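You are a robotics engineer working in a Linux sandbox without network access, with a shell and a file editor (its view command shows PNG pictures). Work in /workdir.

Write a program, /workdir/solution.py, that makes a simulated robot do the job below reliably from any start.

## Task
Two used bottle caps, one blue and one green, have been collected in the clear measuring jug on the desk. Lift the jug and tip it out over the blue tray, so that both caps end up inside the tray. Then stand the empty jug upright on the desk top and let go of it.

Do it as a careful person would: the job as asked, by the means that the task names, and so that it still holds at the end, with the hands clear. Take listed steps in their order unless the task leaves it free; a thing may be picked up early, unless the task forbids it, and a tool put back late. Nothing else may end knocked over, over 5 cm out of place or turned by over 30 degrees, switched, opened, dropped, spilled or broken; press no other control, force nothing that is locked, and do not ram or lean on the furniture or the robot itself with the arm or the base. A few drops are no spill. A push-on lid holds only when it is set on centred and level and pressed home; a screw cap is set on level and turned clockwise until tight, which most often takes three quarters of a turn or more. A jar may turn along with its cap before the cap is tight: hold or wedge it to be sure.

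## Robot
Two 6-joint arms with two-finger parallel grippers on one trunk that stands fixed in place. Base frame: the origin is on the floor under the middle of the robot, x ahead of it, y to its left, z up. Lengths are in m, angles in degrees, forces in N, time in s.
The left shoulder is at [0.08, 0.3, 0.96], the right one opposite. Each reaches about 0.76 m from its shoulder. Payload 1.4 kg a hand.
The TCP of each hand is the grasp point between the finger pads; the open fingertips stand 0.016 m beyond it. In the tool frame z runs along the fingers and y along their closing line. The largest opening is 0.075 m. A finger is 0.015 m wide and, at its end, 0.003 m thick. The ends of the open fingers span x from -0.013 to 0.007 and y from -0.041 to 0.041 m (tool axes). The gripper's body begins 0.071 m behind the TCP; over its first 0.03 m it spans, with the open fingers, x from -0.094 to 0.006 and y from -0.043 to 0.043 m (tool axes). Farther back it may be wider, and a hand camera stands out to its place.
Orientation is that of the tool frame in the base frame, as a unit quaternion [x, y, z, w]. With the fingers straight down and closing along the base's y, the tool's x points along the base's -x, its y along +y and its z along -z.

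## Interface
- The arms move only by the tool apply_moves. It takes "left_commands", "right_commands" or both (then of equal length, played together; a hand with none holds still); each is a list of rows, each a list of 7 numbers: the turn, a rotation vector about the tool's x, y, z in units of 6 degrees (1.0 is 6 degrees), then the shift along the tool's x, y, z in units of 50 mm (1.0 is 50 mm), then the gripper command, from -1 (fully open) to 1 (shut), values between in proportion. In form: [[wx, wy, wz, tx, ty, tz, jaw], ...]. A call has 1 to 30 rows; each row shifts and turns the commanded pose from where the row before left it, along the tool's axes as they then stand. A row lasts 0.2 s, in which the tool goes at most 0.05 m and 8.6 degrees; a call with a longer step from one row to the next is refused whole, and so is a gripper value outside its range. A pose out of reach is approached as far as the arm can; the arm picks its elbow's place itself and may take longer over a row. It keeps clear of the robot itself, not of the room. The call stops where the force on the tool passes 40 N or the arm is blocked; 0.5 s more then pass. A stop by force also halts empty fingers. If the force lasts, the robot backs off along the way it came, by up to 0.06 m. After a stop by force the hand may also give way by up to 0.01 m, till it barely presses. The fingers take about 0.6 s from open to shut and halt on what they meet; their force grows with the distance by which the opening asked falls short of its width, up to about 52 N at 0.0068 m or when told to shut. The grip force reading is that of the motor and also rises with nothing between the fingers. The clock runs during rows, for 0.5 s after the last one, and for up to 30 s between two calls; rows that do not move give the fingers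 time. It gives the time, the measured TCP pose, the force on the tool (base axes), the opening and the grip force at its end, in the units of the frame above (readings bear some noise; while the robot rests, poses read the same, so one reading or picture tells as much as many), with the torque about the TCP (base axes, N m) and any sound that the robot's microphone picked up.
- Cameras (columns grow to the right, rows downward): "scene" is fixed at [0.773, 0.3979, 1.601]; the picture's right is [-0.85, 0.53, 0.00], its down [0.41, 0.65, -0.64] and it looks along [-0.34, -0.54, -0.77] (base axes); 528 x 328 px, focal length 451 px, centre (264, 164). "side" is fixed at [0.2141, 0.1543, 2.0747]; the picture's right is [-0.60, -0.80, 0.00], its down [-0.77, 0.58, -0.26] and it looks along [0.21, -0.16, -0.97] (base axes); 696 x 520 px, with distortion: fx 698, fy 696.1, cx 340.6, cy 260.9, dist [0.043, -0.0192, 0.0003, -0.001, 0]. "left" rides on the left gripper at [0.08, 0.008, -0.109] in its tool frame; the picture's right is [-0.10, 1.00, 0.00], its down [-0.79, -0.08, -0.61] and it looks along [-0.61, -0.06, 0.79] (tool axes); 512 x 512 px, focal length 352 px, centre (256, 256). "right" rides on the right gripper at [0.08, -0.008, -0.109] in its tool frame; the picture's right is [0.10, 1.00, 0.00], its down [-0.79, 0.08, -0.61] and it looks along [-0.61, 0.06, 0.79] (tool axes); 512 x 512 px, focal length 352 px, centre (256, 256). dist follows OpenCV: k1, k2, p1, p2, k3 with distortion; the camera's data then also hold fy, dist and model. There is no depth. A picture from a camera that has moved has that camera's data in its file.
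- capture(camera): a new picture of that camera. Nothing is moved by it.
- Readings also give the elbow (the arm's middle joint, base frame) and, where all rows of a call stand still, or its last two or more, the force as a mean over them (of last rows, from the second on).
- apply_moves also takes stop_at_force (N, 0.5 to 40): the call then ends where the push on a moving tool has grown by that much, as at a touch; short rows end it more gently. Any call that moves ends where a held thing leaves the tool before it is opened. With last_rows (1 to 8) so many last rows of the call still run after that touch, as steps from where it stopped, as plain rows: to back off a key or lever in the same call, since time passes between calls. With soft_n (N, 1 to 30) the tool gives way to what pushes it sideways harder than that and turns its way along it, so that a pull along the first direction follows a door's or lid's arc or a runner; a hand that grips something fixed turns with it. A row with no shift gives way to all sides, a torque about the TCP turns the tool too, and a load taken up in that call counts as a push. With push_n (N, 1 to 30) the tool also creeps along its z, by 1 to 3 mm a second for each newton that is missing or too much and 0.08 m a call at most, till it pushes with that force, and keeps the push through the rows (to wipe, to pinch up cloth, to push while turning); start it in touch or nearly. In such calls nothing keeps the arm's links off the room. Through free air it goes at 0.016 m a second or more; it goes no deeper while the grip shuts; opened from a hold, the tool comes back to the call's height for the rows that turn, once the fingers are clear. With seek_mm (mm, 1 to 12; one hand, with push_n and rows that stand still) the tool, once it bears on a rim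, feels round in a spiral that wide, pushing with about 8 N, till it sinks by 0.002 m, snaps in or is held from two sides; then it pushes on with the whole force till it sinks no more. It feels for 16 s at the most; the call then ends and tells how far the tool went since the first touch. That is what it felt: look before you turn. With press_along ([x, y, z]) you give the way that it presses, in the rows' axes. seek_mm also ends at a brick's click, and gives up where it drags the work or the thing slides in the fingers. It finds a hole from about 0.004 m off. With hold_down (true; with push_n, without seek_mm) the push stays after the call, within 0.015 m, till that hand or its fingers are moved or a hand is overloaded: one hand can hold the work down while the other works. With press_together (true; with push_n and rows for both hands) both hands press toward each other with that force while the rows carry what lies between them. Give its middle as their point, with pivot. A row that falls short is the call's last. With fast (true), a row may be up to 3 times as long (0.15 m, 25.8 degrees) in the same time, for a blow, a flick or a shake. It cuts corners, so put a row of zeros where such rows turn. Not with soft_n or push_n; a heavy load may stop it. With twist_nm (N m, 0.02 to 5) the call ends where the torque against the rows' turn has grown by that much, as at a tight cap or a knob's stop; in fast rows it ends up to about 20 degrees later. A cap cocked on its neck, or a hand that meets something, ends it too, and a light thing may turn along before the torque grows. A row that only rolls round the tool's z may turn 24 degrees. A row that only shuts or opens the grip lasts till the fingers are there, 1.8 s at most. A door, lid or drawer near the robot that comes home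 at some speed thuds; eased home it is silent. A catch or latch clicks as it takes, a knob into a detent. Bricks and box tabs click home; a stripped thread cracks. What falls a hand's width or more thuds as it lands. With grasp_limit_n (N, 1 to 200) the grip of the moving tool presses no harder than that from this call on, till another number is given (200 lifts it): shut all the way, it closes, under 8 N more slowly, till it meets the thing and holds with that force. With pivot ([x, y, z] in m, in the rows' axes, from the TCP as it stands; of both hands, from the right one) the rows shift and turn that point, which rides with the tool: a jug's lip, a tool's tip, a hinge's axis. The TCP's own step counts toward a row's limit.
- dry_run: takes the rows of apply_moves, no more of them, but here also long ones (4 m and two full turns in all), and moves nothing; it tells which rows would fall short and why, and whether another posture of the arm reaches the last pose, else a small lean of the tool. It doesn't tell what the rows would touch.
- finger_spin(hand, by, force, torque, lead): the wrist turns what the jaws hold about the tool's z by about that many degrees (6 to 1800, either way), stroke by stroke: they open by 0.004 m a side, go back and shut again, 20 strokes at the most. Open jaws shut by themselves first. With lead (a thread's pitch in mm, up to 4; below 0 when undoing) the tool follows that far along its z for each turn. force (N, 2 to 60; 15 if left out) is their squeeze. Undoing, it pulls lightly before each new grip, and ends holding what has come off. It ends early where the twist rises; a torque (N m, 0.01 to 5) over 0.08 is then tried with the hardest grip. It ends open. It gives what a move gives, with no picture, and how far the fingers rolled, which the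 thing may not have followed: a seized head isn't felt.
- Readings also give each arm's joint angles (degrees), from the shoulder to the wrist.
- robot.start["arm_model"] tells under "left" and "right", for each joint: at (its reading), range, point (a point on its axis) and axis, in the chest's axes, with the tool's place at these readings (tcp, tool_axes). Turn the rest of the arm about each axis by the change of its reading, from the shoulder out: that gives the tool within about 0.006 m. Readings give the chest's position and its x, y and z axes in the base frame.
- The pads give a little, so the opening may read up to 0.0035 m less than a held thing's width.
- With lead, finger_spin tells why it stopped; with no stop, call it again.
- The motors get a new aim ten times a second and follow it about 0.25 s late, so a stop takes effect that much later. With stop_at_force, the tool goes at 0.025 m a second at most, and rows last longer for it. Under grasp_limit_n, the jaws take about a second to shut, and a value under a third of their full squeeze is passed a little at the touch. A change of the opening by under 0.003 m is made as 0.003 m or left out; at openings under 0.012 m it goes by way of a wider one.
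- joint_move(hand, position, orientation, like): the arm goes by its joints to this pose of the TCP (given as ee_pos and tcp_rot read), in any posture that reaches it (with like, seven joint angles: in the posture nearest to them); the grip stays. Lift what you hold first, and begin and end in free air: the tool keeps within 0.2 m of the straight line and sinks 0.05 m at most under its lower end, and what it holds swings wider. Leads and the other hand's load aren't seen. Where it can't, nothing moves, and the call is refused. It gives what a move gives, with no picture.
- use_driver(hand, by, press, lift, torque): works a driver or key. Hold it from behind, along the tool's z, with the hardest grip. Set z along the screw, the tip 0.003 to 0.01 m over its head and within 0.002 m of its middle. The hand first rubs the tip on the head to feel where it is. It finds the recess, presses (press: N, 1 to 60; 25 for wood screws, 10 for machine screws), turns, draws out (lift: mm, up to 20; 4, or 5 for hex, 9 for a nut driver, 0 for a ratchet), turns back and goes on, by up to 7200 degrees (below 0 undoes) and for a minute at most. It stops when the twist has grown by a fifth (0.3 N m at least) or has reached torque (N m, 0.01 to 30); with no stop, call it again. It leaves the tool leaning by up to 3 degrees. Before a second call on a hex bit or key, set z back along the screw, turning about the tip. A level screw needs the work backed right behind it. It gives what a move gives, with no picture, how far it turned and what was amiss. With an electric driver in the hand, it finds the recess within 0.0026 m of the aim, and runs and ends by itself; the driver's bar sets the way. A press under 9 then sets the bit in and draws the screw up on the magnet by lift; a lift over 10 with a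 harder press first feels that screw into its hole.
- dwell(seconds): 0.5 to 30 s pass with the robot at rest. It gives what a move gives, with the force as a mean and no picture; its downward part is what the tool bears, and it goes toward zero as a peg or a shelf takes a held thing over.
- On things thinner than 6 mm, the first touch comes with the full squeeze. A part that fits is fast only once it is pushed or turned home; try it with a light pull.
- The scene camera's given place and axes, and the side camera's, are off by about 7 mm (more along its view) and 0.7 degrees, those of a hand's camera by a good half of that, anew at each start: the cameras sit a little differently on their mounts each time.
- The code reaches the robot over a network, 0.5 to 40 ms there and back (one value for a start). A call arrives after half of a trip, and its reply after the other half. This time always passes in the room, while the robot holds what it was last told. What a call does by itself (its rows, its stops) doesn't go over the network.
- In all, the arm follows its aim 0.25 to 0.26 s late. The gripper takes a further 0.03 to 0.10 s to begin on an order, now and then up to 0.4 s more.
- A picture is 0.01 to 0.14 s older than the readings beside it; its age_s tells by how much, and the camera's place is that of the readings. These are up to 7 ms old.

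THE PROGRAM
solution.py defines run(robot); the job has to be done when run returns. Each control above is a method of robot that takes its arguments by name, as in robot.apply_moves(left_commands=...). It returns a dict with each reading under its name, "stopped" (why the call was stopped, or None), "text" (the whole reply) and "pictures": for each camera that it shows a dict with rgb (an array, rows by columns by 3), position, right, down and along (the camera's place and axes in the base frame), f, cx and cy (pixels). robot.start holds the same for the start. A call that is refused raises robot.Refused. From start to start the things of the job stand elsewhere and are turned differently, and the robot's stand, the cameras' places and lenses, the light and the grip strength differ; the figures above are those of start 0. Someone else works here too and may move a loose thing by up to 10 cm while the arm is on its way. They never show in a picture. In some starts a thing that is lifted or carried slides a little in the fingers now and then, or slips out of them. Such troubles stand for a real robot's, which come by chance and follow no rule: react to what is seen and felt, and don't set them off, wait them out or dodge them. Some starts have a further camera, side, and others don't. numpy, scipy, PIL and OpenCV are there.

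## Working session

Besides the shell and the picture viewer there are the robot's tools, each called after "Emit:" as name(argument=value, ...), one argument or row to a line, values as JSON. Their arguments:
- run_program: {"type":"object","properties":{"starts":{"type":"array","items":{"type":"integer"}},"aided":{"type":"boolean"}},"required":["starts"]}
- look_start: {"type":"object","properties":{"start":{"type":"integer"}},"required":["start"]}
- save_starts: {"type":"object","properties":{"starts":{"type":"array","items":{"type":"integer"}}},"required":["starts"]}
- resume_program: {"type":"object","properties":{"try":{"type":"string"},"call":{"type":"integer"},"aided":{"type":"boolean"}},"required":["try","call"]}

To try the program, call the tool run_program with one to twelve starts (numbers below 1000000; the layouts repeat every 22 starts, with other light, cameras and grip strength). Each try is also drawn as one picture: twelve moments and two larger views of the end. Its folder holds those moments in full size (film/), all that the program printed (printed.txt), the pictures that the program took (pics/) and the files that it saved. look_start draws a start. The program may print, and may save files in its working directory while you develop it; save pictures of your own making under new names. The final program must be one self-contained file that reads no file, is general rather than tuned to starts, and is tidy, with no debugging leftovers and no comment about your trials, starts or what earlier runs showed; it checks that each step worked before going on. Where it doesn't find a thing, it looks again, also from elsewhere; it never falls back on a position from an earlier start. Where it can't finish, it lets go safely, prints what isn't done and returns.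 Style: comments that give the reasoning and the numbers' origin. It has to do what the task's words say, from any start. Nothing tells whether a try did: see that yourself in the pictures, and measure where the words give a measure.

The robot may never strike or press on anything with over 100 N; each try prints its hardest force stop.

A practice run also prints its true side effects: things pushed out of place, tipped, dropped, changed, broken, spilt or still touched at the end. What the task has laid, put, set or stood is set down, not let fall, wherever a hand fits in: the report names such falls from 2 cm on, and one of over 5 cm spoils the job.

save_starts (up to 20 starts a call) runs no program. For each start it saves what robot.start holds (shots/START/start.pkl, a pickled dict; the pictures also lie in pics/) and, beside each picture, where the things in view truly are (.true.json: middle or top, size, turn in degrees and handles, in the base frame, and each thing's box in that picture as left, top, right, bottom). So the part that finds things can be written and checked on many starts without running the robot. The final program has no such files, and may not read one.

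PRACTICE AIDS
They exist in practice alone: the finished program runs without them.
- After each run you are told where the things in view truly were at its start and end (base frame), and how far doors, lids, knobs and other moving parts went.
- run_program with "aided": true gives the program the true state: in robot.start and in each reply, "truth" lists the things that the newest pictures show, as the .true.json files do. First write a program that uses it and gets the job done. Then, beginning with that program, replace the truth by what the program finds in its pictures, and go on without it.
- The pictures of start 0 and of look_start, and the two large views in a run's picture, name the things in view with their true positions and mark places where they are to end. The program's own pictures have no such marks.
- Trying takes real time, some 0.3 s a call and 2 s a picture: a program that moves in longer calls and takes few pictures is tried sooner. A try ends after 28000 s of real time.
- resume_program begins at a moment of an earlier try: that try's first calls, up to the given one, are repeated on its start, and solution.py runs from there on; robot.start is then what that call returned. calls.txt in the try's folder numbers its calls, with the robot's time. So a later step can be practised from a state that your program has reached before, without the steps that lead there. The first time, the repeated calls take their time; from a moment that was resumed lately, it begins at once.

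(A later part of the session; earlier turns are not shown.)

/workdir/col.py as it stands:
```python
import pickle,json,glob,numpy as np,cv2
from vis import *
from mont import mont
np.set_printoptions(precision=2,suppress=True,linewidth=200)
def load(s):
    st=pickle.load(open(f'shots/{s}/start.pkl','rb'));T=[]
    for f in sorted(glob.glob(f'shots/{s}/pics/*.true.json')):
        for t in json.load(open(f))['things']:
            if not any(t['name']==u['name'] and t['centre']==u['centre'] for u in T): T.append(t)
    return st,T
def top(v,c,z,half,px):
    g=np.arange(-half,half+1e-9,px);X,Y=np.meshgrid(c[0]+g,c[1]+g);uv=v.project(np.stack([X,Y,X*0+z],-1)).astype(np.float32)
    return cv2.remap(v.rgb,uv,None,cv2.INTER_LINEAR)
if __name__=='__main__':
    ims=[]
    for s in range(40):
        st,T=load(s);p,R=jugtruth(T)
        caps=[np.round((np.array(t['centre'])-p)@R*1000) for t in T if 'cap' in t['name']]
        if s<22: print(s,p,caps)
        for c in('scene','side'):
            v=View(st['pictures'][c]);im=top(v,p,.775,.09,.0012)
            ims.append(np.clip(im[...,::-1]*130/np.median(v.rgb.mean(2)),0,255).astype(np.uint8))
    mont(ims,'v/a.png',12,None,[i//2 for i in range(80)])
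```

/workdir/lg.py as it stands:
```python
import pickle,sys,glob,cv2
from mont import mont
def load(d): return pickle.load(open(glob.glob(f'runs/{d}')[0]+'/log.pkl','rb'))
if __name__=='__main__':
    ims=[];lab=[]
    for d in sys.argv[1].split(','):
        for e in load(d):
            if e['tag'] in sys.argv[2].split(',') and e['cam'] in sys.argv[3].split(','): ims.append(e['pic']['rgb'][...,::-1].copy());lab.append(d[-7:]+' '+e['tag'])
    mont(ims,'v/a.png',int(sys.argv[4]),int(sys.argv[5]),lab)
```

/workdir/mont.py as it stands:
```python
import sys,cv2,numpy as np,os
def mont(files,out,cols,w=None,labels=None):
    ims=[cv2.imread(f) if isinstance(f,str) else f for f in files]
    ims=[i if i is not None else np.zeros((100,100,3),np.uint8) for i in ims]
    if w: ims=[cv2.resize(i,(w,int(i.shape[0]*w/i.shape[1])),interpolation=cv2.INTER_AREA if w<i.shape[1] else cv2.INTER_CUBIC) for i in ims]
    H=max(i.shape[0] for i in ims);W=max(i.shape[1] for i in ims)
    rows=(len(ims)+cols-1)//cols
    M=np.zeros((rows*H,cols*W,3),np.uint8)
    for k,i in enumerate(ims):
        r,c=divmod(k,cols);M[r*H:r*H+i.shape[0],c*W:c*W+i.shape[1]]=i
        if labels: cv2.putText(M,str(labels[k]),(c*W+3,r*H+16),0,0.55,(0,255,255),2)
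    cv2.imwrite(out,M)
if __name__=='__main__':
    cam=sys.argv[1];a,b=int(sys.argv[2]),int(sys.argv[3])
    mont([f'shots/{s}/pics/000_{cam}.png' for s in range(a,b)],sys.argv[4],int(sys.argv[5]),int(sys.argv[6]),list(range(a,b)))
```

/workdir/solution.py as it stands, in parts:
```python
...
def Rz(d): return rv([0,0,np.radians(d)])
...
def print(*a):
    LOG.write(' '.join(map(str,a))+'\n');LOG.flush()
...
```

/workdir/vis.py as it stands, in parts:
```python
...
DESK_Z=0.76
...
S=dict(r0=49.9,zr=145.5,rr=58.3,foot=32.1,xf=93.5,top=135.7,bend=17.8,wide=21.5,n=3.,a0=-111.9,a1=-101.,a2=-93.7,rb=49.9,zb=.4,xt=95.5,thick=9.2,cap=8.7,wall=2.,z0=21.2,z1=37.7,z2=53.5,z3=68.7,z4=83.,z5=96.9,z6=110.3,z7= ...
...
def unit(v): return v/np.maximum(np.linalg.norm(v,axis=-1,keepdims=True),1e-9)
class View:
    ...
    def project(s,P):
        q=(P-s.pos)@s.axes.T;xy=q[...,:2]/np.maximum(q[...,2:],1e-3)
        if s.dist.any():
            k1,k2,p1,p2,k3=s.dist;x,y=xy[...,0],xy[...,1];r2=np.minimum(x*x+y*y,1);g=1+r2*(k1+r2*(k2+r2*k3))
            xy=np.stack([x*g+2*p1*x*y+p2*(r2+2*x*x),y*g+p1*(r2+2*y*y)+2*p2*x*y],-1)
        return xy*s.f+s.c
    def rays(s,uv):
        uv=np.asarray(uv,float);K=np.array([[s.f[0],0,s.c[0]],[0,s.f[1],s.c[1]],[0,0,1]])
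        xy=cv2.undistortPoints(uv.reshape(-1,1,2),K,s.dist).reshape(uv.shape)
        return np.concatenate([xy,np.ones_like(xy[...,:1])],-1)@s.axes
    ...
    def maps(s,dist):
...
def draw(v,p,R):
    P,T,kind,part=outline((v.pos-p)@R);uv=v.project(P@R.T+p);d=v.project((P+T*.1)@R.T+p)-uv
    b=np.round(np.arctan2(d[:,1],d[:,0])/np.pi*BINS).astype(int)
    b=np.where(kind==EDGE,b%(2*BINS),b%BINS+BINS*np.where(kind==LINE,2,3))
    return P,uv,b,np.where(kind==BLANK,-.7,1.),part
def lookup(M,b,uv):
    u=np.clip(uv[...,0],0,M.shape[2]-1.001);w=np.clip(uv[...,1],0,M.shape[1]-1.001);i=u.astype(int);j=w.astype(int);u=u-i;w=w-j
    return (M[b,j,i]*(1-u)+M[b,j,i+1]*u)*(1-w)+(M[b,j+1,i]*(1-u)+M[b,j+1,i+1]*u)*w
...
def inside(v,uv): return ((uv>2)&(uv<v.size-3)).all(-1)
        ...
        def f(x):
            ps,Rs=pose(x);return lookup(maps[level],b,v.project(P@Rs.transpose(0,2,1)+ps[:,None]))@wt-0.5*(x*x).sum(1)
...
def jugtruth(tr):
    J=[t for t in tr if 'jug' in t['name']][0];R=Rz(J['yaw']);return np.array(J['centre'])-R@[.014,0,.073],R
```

View /workdir/v/a.png

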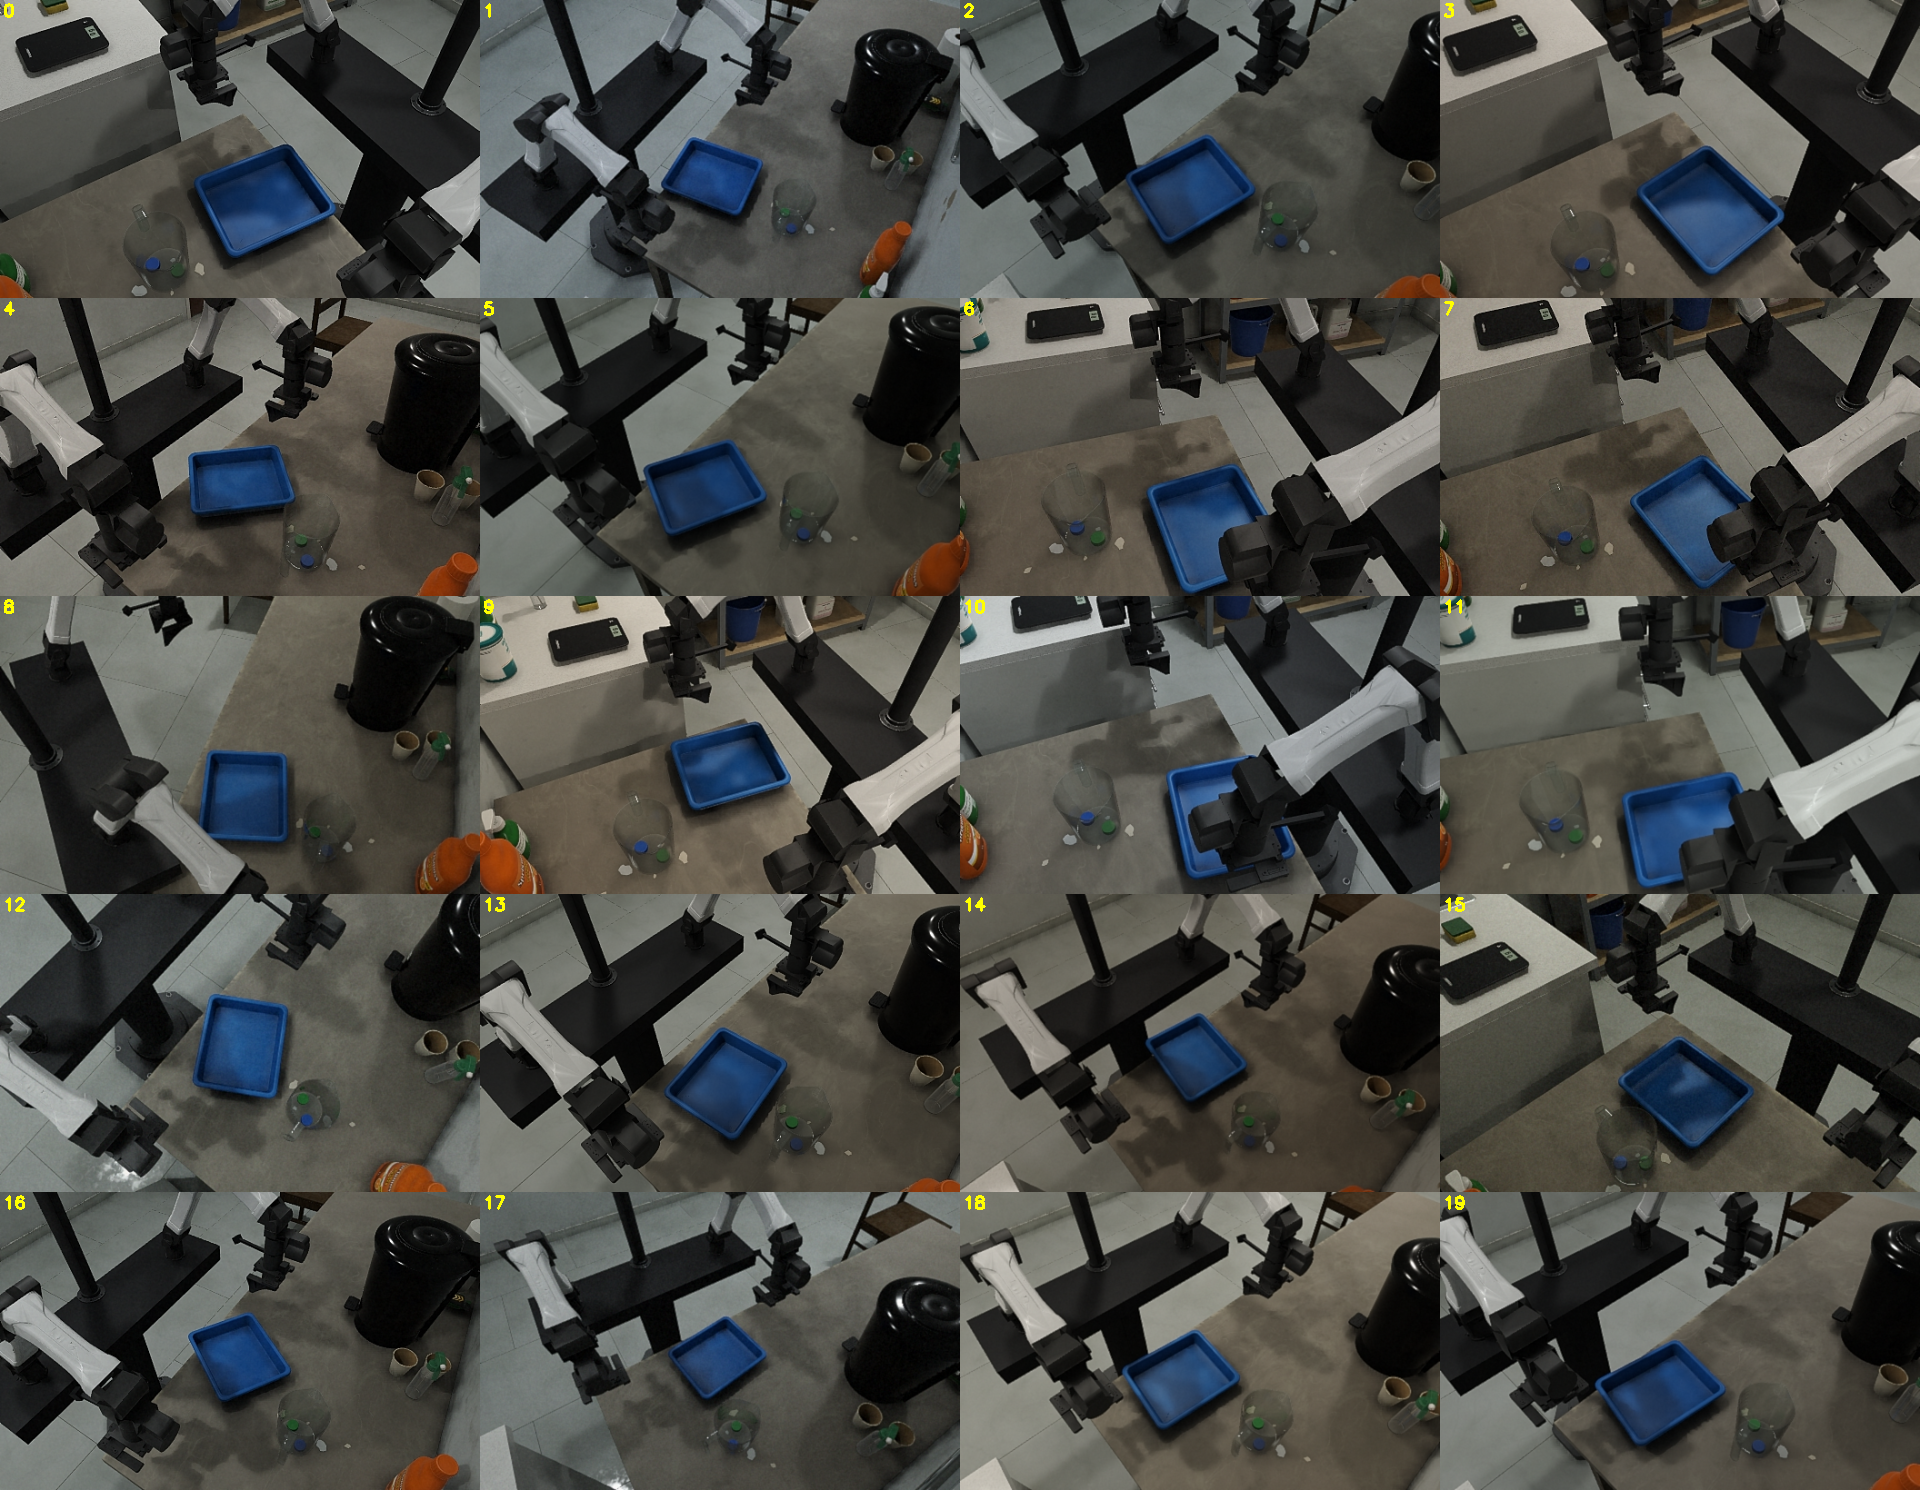

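```bash
cd /workdir && sed -i "s/if not any(t\['name'\]==u/if 'centre' in t and not any(t['name']==u/" col.py && python3 col.py | awk 'NR<4||NR==9'
```

```text
0 [0.72 0.   0.76] [array([20., 19., 10.]), array([-20., -21.,  11.])]
1 [0.72 0.   0.76] [array([20., 19., 10.]), array([-20., -21.,  11.])]
2 [0.72 0.05 0.76] [array([20., 19., 10.]), array([-20., -21.,  11.])]
8 [ 0.51 -0.51  0.76] [array([19., 19., 10.]), array([-21., -21.,  11.])]
```

View /workdir/v/a.png

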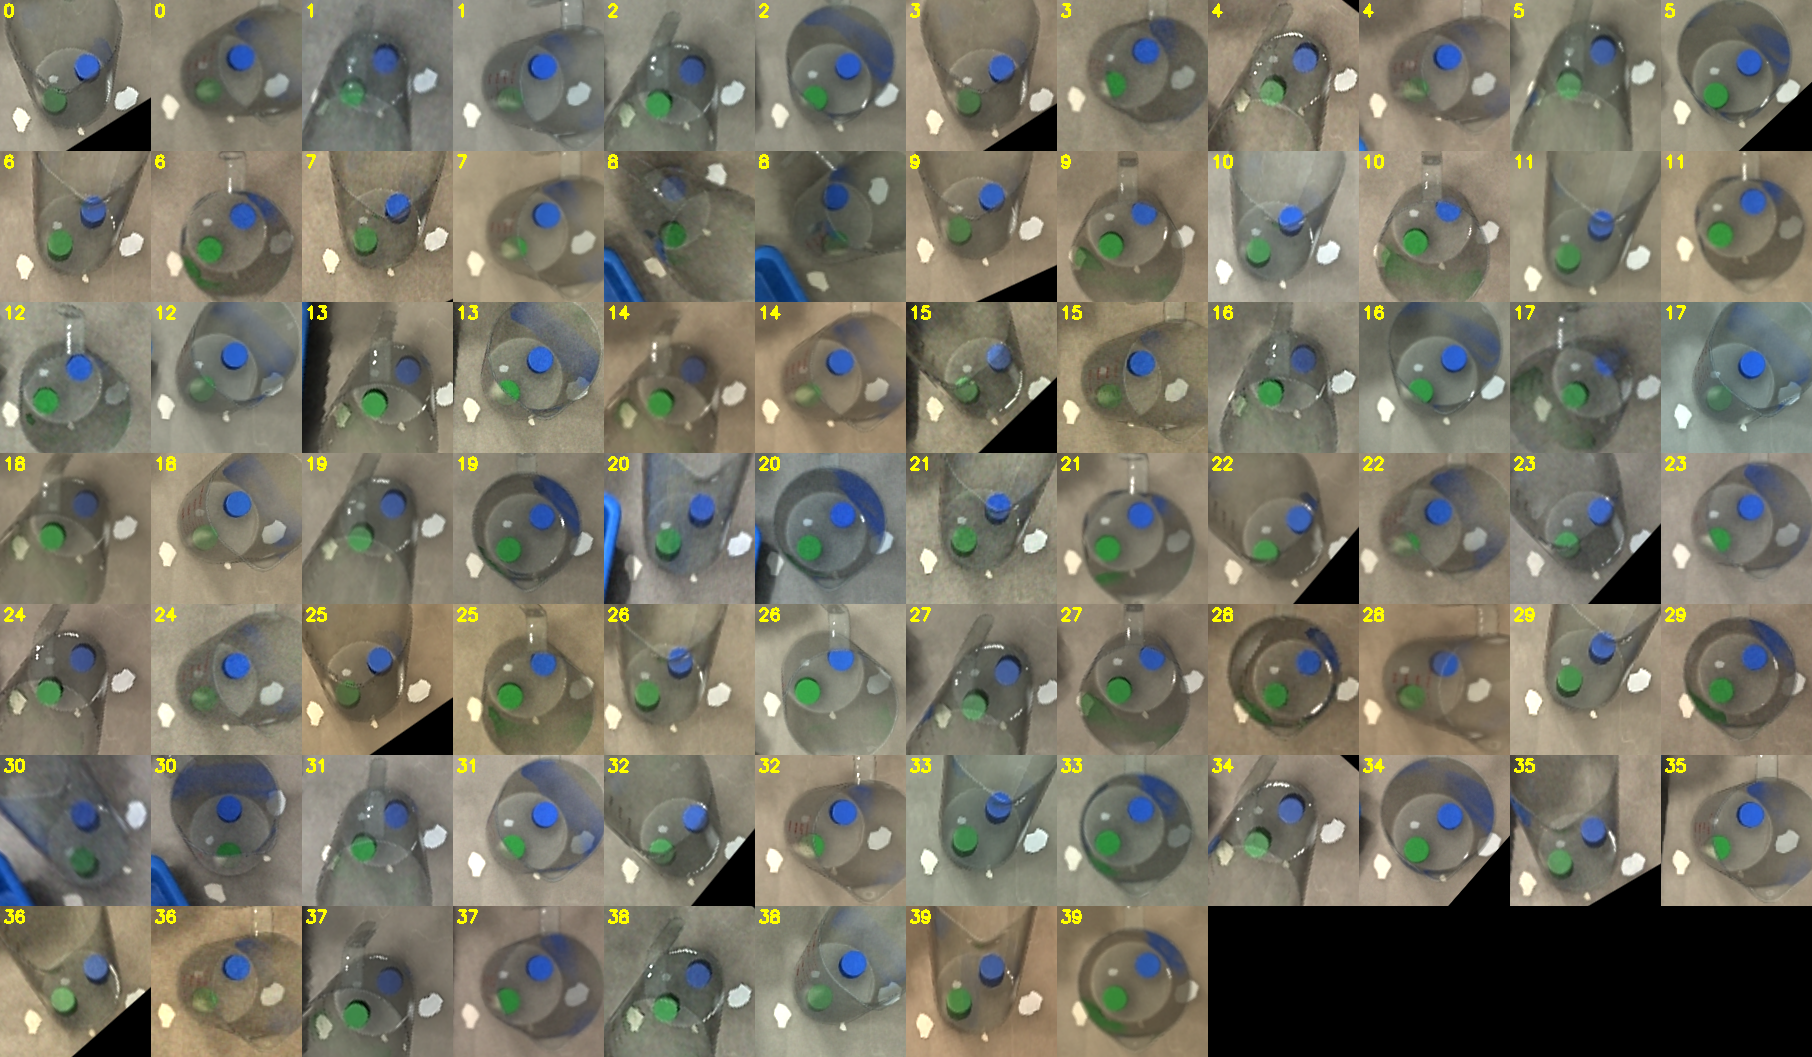

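```bash
cd /workdir && cat > sv.py <<'E'
from vis import *
TRAY=np.array([.27,.228]);RIM_Z=DESK_Z+.045;CAP_R=.015
CELL=.003
FLOOR=np.stack(np.meshgrid(np.arange(0,1.1,CELL),np.arange(-.9,.9,CELL),indexing='ij'),-1)
def plan(v,z,xy=FLOOR):
    P=np.concatenate([xy,np.full_like(xy[...,:1],z)],-1);uv=v.project(P)
    seen=inside(v,uv)&((P-v.pos)@v.axes[2]>.03)
    grey=np.median(v.rgb[v.rgb.mean(2)>=np.median(v.rgb.mean(2))],0)
    im=np.log(cv2.remap(v.rgb,uv.astype(np.float32),None,cv2.INTER_LINEAR)/grey+.1).astype(np.float32)
    return im*seen[...,None],seen
def disc(r):
    n=int(np.ceil(r/CELL));g=np.arange(-n,n+1)*CELL
    return np.clip((r-np.hypot(*np.meshgrid(g,g)))/CELL+.5,0,1).astype(np.float32)
def mean_over(m,k): return cv2.filter2D(m,-1,k/k.sum(),borderType=cv2.BORDER_CONSTANT)
def find_tray(views):
    vote=0;cover=0
    for v in views:
        im,seen=plan(v,RIM_Z);blue=im[...,2]-im[...,0]>.45
        known=seen&(blue|(im.mean(2)>-.75))
        vote=vote+np.where(blue,1.,-1.)*known;cover=cover+known
    vote=(vote/np.maximum(cover,1)).astype(np.float32)[::2,::2]
    g=np.arange(-36,37)*2*CELL;G=np.stack(np.meshgrid(g,g,indexing='ij'),-1);best=(-1,)
    for yaw in range(0,180,3):
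        d=(abs(G@Rz(yaw)[:2,:2])-TRAY/2).max(-1);inner=np.clip(.5-d/(2*CELL),0,1)
        k=(inner-.5*(1-inner)*(d<.03))
        sc=cv2.filter2D(vote,-1,(k/abs(k).sum()).astype(np.float32),borderType=cv2.BORDER_CONSTANT);i=np.unravel_index(sc.argmax(),sc.shape)
        if sc[i]>best[0]: best=(sc[i],FLOOR[::2,::2][i],yaw)
    return best
def cap_maps(v,z):
    im,seen=plan(v,z);r,g,b=np.moveaxis(im,-1,0);out=[]
    for m in(b-(r+g)/2,g-np.maximum(r,b)):
        core=mean_over(m,disc(CAP_R*.8));n=int(round(2*CAP_R/CELL))
        around=np.sort([np.roll(core,(round(n*np.cos(a)),round(n*np.sin(a))),(0,1)) for a in np.arange(8)*np.pi/4],0)[-2]
        out.append((core-np.maximum(around,0))*seen)
    return out
def find_caps(v):
    blue,green=cap_maps(v,DESK_Z+.015);res=[]
    ring=(disc(.075)>.5).astype(np.uint8)
    b=np.maximum(blue,0);g=np.maximum(green,0)
    sc=np.sqrt(b*cv2.dilate(g,ring));i=np.unravel_index(sc.argmax(),sc.shape)
    near=np.linalg.norm(FLOOR-FLOOR[i],axis=-1)<.078;j=np.unravel_index((g*near).argmax(),g.shape)
    other=sc*(np.linalg.norm(FLOOR-FLOOR[i],axis=-1)>.12)
    return sc[i],(FLOOR[i]+FLOOR[j])/2,b[i],g[j],other.max()
if __name__=='__main__':
    from col import load
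    import time
    for s in range(40):
        st,T=load(s);p,R=jugtruth(T);t=[x for x in T if 'tray' in x['name']][0];out=[]
        V=[View(st['pictures'][c]) for c in('scene','side')];t0=time.time()
        for vs in([V[0]],[V[1]],V):
            sc,c,yaw=find_tray(vs);out.append(f"{sc:.2f} {np.linalg.norm(c-t['centre'][:2])*1000:3.0f} {(yaw-t['yaw']+90)%180-90:3.0f}")
        for v in V:
            sc,c,b,g,o=find_caps(v);out.append(f"{sc:.2f} ({b:.2f} {g:.2f} o{o:.2f}) {np.linalg.norm(c-p[:2])*1000:3.0f}")
        print(s,' | '.join(out))
    print(time.time()-t0)
E
python3 sv.py
```

```text
0 0.93  15   1 | 0.97   3   1 | 0.93   8   1 | 0.48 (0.83 0.28 o0.05)  11 | 0.50 (0.99 0.25 o0.05)   2
1 0.90   3  -1 | 0.98   9   2 | 0.96   3  -1 | 0.42 (0.58 0.30 o0.08)  12 | 0.43 (1.00 0.19 o0.03)   9
2 0.92  10   1 | 0.95  11   1 | 0.95  11   1 | 0.52 (0.59 0.47 o0.07)  16 | 0.66 (0.77 0.57 o0.07)   7
3 0.92  18   0 | 0.97   9   0 | 0.89  10   0 | 0.47 (0.70 0.32 o0.09)  11 | 0.69 (0.91 0.53 o0.07)   9
4 0.94  17   0 | 0.96   2   0 | 0.92  12   0 | 0.42 (0.59 0.30 o0.09)   7 | 0.45 (1.04 0.19 o0.05)   3
5 0.93  13   1 | 0.95   6   1 | 0.92   7   1 | 0.41 (0.64 0.26 o0.05)   8 | 0.66 (0.76 0.58 o0.04)   6
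6 0.65   4  -1 | 0.94   8  -1 | 0.89   8  -1 | 0.51 (0.63 0.41 o0.11)   5 | 0.67 (0.76 0.60 o0.04)   5
7 0.65  13  -1 | 0.98   6   2 | 0.91   6   2 | 0.59 (0.77 0.45 o0.09)   7 | 0.46 (0.90 0.23 o0.09)   7
8 0.94  25   0 | 0.97  12   0 | 0.91  10   0 | 0.35 (0.25 0.48 o0.17)  19 | 0.30 (0.84 0.11 o0.06)  12
9 0.92  13   0 | 0.92   0   0 | 0.93   0   0 | 0.54 (0.89 0.33 o0.08)  18 | 0.70 (0.86 0.57 o0.05)   7
10 0.36   4   2 | 0.95   5  -1 | 0.84   6   2 | 0.53 (0.81 0.34 o0.09)  13 | 0.66 (0.87 0.50 o0.06)   4
11 0.62  18  -3 | 0.95  13   0 | 0.80  13  -3 | 0.49 (0.57 0.41 o0.07)  17 | 0.72 (0.85 0.61 o0.11)   9
12 0.95  13   2 | 0.96   6  -1 | 0.95  10  -1 | 0.75 (0.98 0.57 o0.13)  16 | 0.43 (0.94 0.20 o0.07)  10
13 0.93  22   0 | 0.97   3   0 | 0.91  16   0 | 0.48 (0.46 0.50 o0.06)  21 | 0.62 (0.92 0.42 o0.03)   4
14 0.89   8  -1 | 0.95   7  -1 | 0.95   2   2 | 0.46 (0.36 0.58 o0.05)  11 | 0.42 (0.94 0.19 o0.03)   5
15 0.93  13  -1 | 0.95   9  -1 | 0.91   1   2 | 0.34 (0.53 0.21 o0.10)   6 | 0.49 (1.00 0.24 o0.21)   9
16 0.95   9   0 | 0.92   4   0 | 0.97   9   0 | 0.53 (0.52 0.53 o0.09)   4 | 0.68 (0.91 0.51 o0.07)   6
17 0.91  14   0 | 0.97   6   0 | 0.94  10   0 | 0.44 (0.46 0.43 o0.13)   7 | 0.45 (1.01 0.20 o0.03)   5
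18 0.90  12   0 | 0.98   7   0 | 0.96  13   0 | 0.48 (0.45 0.50 o0.05)  11 | 0.41 (0.95 0.18 o0.15)  12
19 0.91  11  -1 | 0.94   3  -1 | 0.92   8  -1 | 0.44 (0.61 0.32 o0.06)   6 | 0.60 (0.60 0.60 o0.04)   9
20 0.61  14  -3 | 0.96   4   0 | 0.89   2   3 | 0.57 (0.73 0.44 o0.15)   9 | 0.60 (0.63 0.57 o0.20)   7
21 0.93  11   0 | 0.89   8   0 | 0.93   5   0 | 0.59 (0.79 0.44 o0.10)   8 | 0.75 (0.88 0.64 o0.03)   9
22 0.91  14   1 | 0.97   8   1 | 0.92   8   1 | 0.60 (0.79 0.45 o0.03)   8 | 0.43 (0.84 0.22 o0.10)  10
23 0.92   3  -1 | 0.94   9   2 | 0.94   3   2 | 0.49 (0.70 0.34 o0.08)   4 | 0.62 (0.80 0.48 o0.06)   6
24 0.91  11  -2 | 0.98   4   1 | 0.95   8   1 | 0.51 (0.56 0.46 o0.05)  12 | 0.48 (1.03 0.22 o0.16)   6
25 0.92  10   0 | 0.92   4   0 | 0.94   5   0 | 0.46 (0.75 0.29 o0.06)  16 | 0.73 (1.04 0.52 o0.06)   1
26 0.49  14   0 | 0.97  11   0 | 0.85  11   0 | 0.48 (0.62 0.37 o0.15)  19 | 0.76 (0.96 0.61 o0.05)   8
27 0.91  16  -2 | 0.91   7   1 | 0.86  10   1 | 0.38 (0.57 0.26 o0.07)  16 | 0.68 (0.88 0.52 o0.17)   7
28 0.90  17  -1 | 0.98   8  -1 | 0.90   2  -1 | 0.60 (0.66 0.55 o0.05)  13 | 0.50 (0.78 0.33 o0.11)   6
29 0.35  22   5 | 0.90   9   2 | 0.79   9   2 | 0.52 (0.67 0.40 o0.14)  19 | 0.59 (0.74 0.47 o0.04)   5
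30 0.92  11   0 | 0.96   4   0 | 0.95   7   0 | 0.44 (0.63 0.30 o0.09)  14 | 0.54 (0.81 0.36 o0.13)   4
31 0.86  12   0 | 0.95   8   0 | 0.95   8   0 | 0.52 (0.52 0.52 o0.06)   4 | 0.66 (0.87 0.50 o0.03)   1
32 0.77  11  -1 | 0.94   2  -1 | 0.91   6  -1 | 0.47 (0.63 0.35 o0.10)   3 | 0.60 (0.98 0.36 o0.03)   2
33 0.56  24  87 | 0.93   8  -3 | 0.83   5   0 | 0.50 (0.61 0.40 o0.06)   9 | 0.63 (0.73 0.55 o0.08)  12
34 0.92  16   2 | 0.94   3  -1 | 0.92   4   2 | 0.41 (0.58 0.28 o0.05)  12 | 0.70 (0.76 0.64 o0.07)   5
35 0.90  25   0 | 0.97   3   0 | 0.90  11   0 | 0.46 (0.62 0.34 o0.06)  22 | 0.66 (0.89 0.48 o0.04)   2
36 0.85  19   2 | 0.96   7  -1 | 0.92   2   2 | 0.39 (0.50 0.30 o0.07)   8 | 0.44 (0.97 0.20 o0.09)   7
37 0.92  19  -1 | 0.96   1  -1 | 0.94   7   2 | 0.45 (0.45 0.45 o0.10)  22 | 0.71 (0.87 0.57 o0.04)   5
38 0.93  17   0 | 0.96   9   0 | 0.94   9   0 | 0.49 (0.59 0.41 o0.09)  13 | 0.52 (1.02 0.27 o0.04)  10
39 0.72   6  -3 | 0.94   2   0 | 0.89   2   0 | 0.54 (0.72 0.41 o0.04)   9 | 0.53 (0.64 0.44 o0.05)   2
1.0533356666564941
```

```bash
cd /workdir && cat > hd.py <<'E'
from sv import *
YAWS=np.arange(0,360,4.)
def crop(v,c,half,n):
    """virtual pinhole looking at c"""
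    w=View.__new__(View);a=unit(c-v.pos);r=unit(np.cross(a,[0,0,1.]));w.axes=np.array([r,np.cross(a,r),a]);w.pos=v.pos
    w.f=np.ones(2)*n/2*np.linalg.norm(c-v.pos)/half;w.c=np.ones(2)*(n-1)/2;w.dist=np.zeros(5);w.size=np.array([n,n]);w._maps=None
    uv=v.project(w.pos+w.rays(np.stack(np.meshgrid(np.arange(n),np.arange(n)),-1)))
    w.rgb=cv2.remap(v.rgb,uv.astype(np.float32),None,cv2.INTER_CUBIC,borderMode=cv2.BORDER_REFLECT).clip(0,255)
    return w
def headings(v,xy,reach,level=0):
    p=np.r_[xy,DESK_Z];dist=np.linalg.norm(p-v.pos);M=v.maps(dist)[level];px=dist/v.f[0]
    g=np.arange(-reach,reach,px*.7);S=np.stack(np.meshgrid(g,g,[0]),-1).reshape(-1,3)
    P,uv,b,wt,part=draw(v,p,np.eye(3));k=part<3
    P,uv,b,wt,part=draw(v,p,np.eye(3));k=(part==0)|(part==2)
    body=lookup(M,b[k],v.project(P[k]+p+S[:,None])).sum(1);top=S[np.argsort(-body)[:25]]
    out=[]
    for yaw in YAWS:
        R=Rz(yaw);P,uv,b,wt,part=draw(v,p+top[0],R);k=part<5
        sc=lookup(M,b[k],v.project(P[k]@R.T+p+top[:,None])).mean(1);out.append(np.r_[sc.max(),p+top[sc.argmax()]])
    return np.array(out)
if __name__=='__main__':
    from col import load
    import time,sys
    k=float(sys.argv[1]);bad=0;E=[]
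    for s in range(40):
        st,T=load(s);p,R=jugtruth(T);out=[];tot=0;ty=np.degrees(np.arctan2(R[1,0],R[0,0]));t0=time.time()
        def rep(sc):
            e=(YAWS-ty+180)%360-180;i=sc.argmax();far=abs((YAWS-YAWS[i]+180)%360-180)>20
            E.append((abs(e[i]),sc[i]-sc[far].max()))
            return f"{sc[i]:.2f} d{sc[i]-sc[far].max():.2f} e{e[i]:4.0f}"
        for c in('scene','side'):
            v=View(st['pictures'][c]);xy=find_caps(v)[1];cc=np.r_[xy,DESK_Z+.07]
            w=crop(v,cc,.16,int(k*.32*v.f[0]/np.linalg.norm(cc-v.pos)))
            H=headings(w,xy,.025);tot=tot+H[:,0];out.append(rep(H[:,0])+f" {np.linalg.norm(H[H[:,0].argmax(),1:3]-p[:2])*1000:3.0f}")
        if len(sys.argv)>2: print(s,' | '.join(out),'|',rep(tot))
        else: rep(tot)
    E=np.array(E).reshape(40,3,2);print(k,(E[...,0]>10).sum(0),np.median(E[...,1],0),time.time()-t0)
E
python3 hd.py 1 & python3 hd.py 1.5; wait; python3 hd.py 2 v
```

```text
1.0 [16  6  2] [0.02 0.05 0.1 ] 0.73433518409729
1.5 [14 11  6] [0.02 0.05 0.07] 1.1434860229492188
0 0.41 d0.00 e   2   9 | 0.59 d0.10 e   2   2 | 1.00 d0.15 e   2
1 0.41 d0.03 e  -2   9 | 0.62 d0.18 e   2   9 | 0.97 d0.15 e   2
2 0.46 d0.06 e  -2  17 | 0.51 d0.03 e   2   7 | 0.92 d0.05 e  -2
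3 0.49 d0.03 e  -6  13 | 0.53 d0.07 e   2   9 | 0.98 d0.12 e   2
4 0.28 d0.00 e  54   7 | 0.51 d0.07 e   2   3 | 0.74 d0.05 e   2
5 0.50 d0.02 e  38   7 | 0.51 d0.03 e   2   6 | 0.95 d0.02 e   2
6 0.46 d0.03 e  10   3 | 0.44 d0.11 e   2   8 | 0.90 d0.15 e   2
7 0.37 d0.01 e -10   8 | 0.63 d0.13 e   2   7 | 1.00 d0.17 e   2
8 0.40 d0.06 e  15  18 | 0.36 d0.02 e  15   9 | 0.76 d0.14 e  15
9 0.41 d0.01 e   6  17 | 0.42 d0.01 e   2   6 | 0.83 d0.03 e   6
10 0.35 d0.00 e 170  12 | 0.39 d0.01 e 166   2 | 0.74 d0.03 e 170
11 0.45 d0.02 e  10  15 | 0.47 d0.08 e   6   9 | 0.91 d0.12 e   6
12 0.51 d0.07 e   2  16 | 0.58 d0.09 e  -2   9 | 1.01 d0.12 e  -2
13 0.43 d0.02 e  -2  20 | 0.35 d0.00 e  -6   5 | 0.76 d0.01 e  -2
14 0.46 d0.01 e  78  12 | 0.58 d0.06 e   2   7 | 1.01 d0.04 e  -2
15 0.27 d0.01 e-154   6 | 0.47 d0.10 e   2   8 | 0.71 d0.12 e   2
16 0.42 d0.03 e  -2   6 | 0.48 d0.01 e   6   4 | 0.88 d0.03 e  -2
17 0.43 d0.01 e  -2   8 | 0.47 d0.04 e -14   5 | 0.87 d0.06 e  -2
18 0.47 d0.03 e   2  10 | 0.47 d0.01 e  18  10 | 0.89 d0.02 e   2
19 0.40 d0.01 e  -2   4 | 0.19 d0.01 e -18  13 | 0.53 d0.01 e -18
20 0.38 d0.00 e 170   8 | 0.21 d0.00 e-150  20 | 0.57 d0.00 e-150
21 0.34 d0.01 e -38   6 | 0.55 d0.12 e   6  10 | 0.86 d0.14 e   6
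22 0.47 d0.02 e 166   6 | 0.52 d0.07 e   2  12 | 0.95 d0.10 e  -2
23 0.38 d0.01 e   2   2 | 0.53 d0.03 e   2   5 | 0.91 d0.07 e   2
24 0.41 d0.00 e-146  11 | 0.51 d0.11 e   2   7 | 0.91 d0.13 e   2
25 0.45 d0.01 e  -2  17 | 0.46 d0.02 e  14   1 | 0.86 d0.01 e  -2
26 0.38 d0.02 e   6  18 | 0.49 d0.00 e -14   9 | 0.86 d0.09 e   6
27 0.51 d0.12 e  -2  17 | 0.47 d0.02 e  -2   7 | 0.98 d0.16 e  -2
28 0.19 d0.00 e -14  30 | 0.59 d0.12 e   2   7 | 0.72 d0.10 e   2
29 0.43 d0.01 e   6  18 | 0.14 d0.01 e 154  15 | 0.53 d0.04 e  10
30 0.25 d0.01 e  15   8 | 0.41 d0.01 e-109   5 | 0.62 d0.01 e  -1
31 0.42 d0.00 e  22   6 | 0.50 d0.04 e  -2   2 | 0.92 d0.05 e  -2
32 0.37 d0.01 e  -2   1 | 0.59 d0.11 e  -2   1 | 0.96 d0.17 e  -2
33 0.48 d0.03 e  -2  11 | 0.24 d0.02 e 110  17 | 0.65 d0.01 e -14
34 0.43 d0.02 e-102  10 | 0.47 d0.02 e 118   3 | 0.84 d0.00 e-102
35 0.30 d0.02 e 178  19 | 0.58 d0.08 e   2   2 | 0.83 d0.07 e   2
36 0.33 d0.01 e -22   6 | 0.48 d0.09 e   2   7 | 0.75 d0.07 e   2
37 0.42 d0.01 e  78  21 | 0.59 d0.07 e  -2   5 | 1.00 d0.12 e  -2
38 0.40 d0.06 e  -2  15 | 0.46 d0.04 e -14   8 | 0.81 d0.07 e -14
39 0.43 d0.01 e   6   7 | 0.20 d0.05 e -30  15 | 0.59 d0.02 e -30
2.0 [17 14  8] [0.01 0.04 0.07] 1.193117618560791
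```

```bash
cd /workdir && ls runs && grep -n "over" t4.py && python3 lg.py $(ls runs | grep 007_ | tr '\n' ',' | sed 's/,$//') over right 5 380
```

```text
003_start1
004_start1
005_start3
006_start19
007_start0
007_start10
007_start13
007_start15
007_start2
007_start21
007_start4
007_start5
007_start8
007_start9
008_start13
008_start2
009_start0
009_start2
010_start0
010_start2
010_start5
010_start8
011_start0
012_start0
012_start13
012_start5
17:    # overview
24:    h.tag='over';h.path([(h.pose()[0]+[0,0,.1],h.pose()[1]),(pl,R)]);cap('right','scene','side')
```

View /workdir/v/a.png

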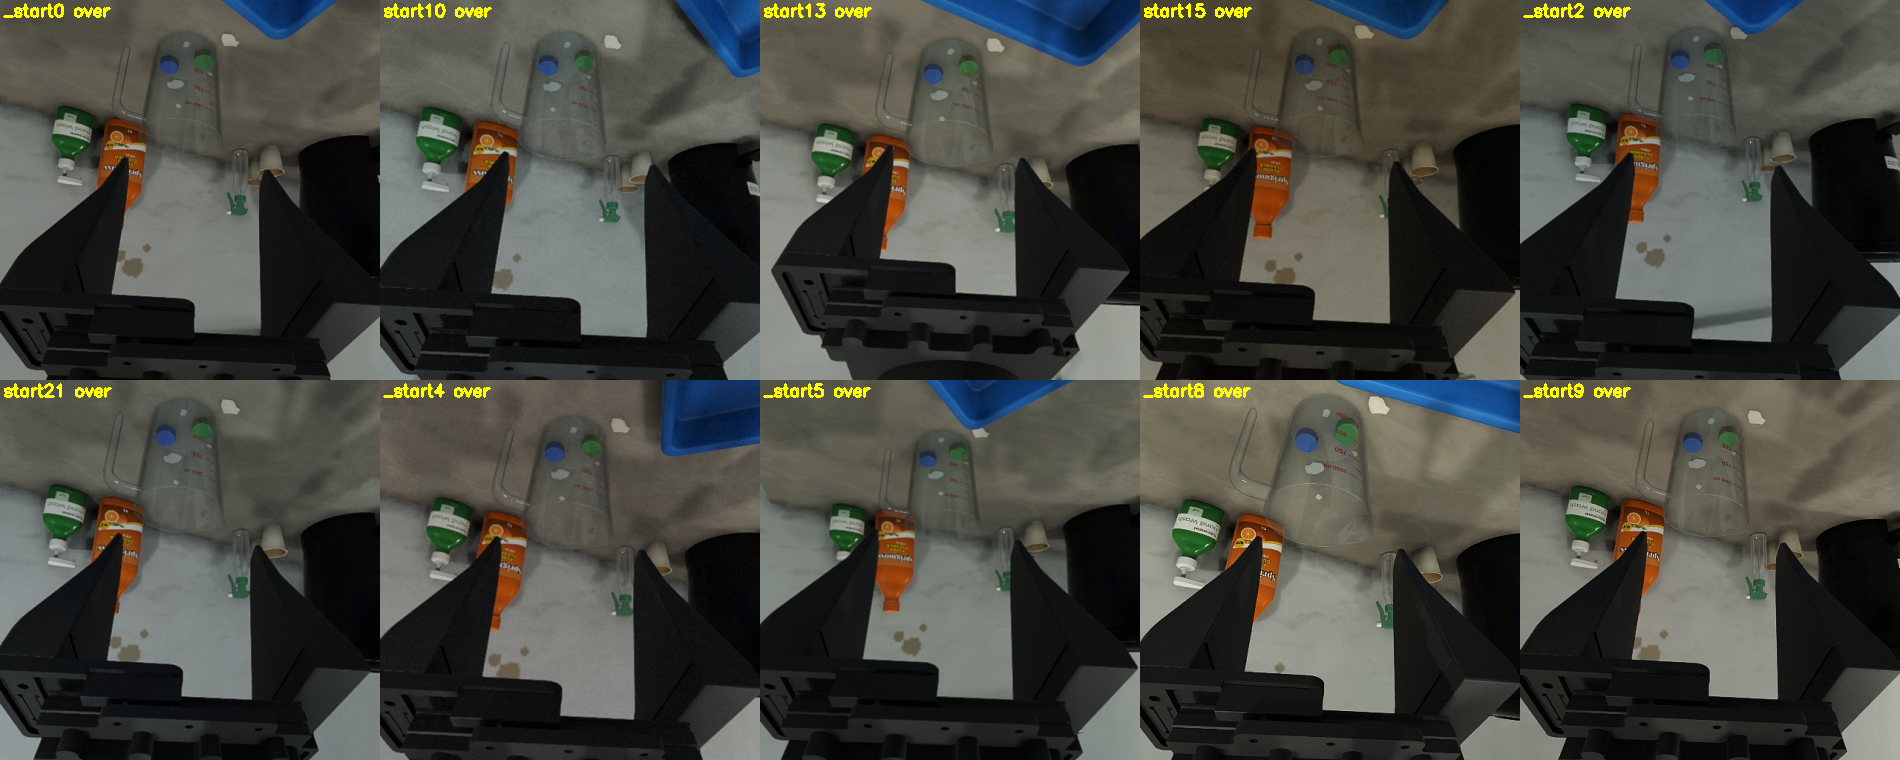

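```bash
cd /workdir && cat > ct.py <<'E'
from col import *
from lg import load as L
import os
ims=[];lab=[]
for d in sorted(os.listdir('runs')):
    if d[:3] in('007','010'):
        E=L(d);tags=[e['tag'] for e in E if e['cam']=='scene']
        for e in E:
            if e['tag']==tags[-1] and e['cam']!='right':
                T=[t for x in E for t in x['truth'] if 'tray' in t['name']][-1];v=View(e['pic']);im=top(v,T['centre'],.772,.17,.0014)
                ims.append(np.clip(im[...,::-1]*130/np.median(v.rgb.mean(2)),0,255).astype(np.uint8));lab.append(d[-3:]+e['tag'])
mont(ims,'v/a.png',7,None,lab)
E
python3 ct.py
```

```text
(no output)
```

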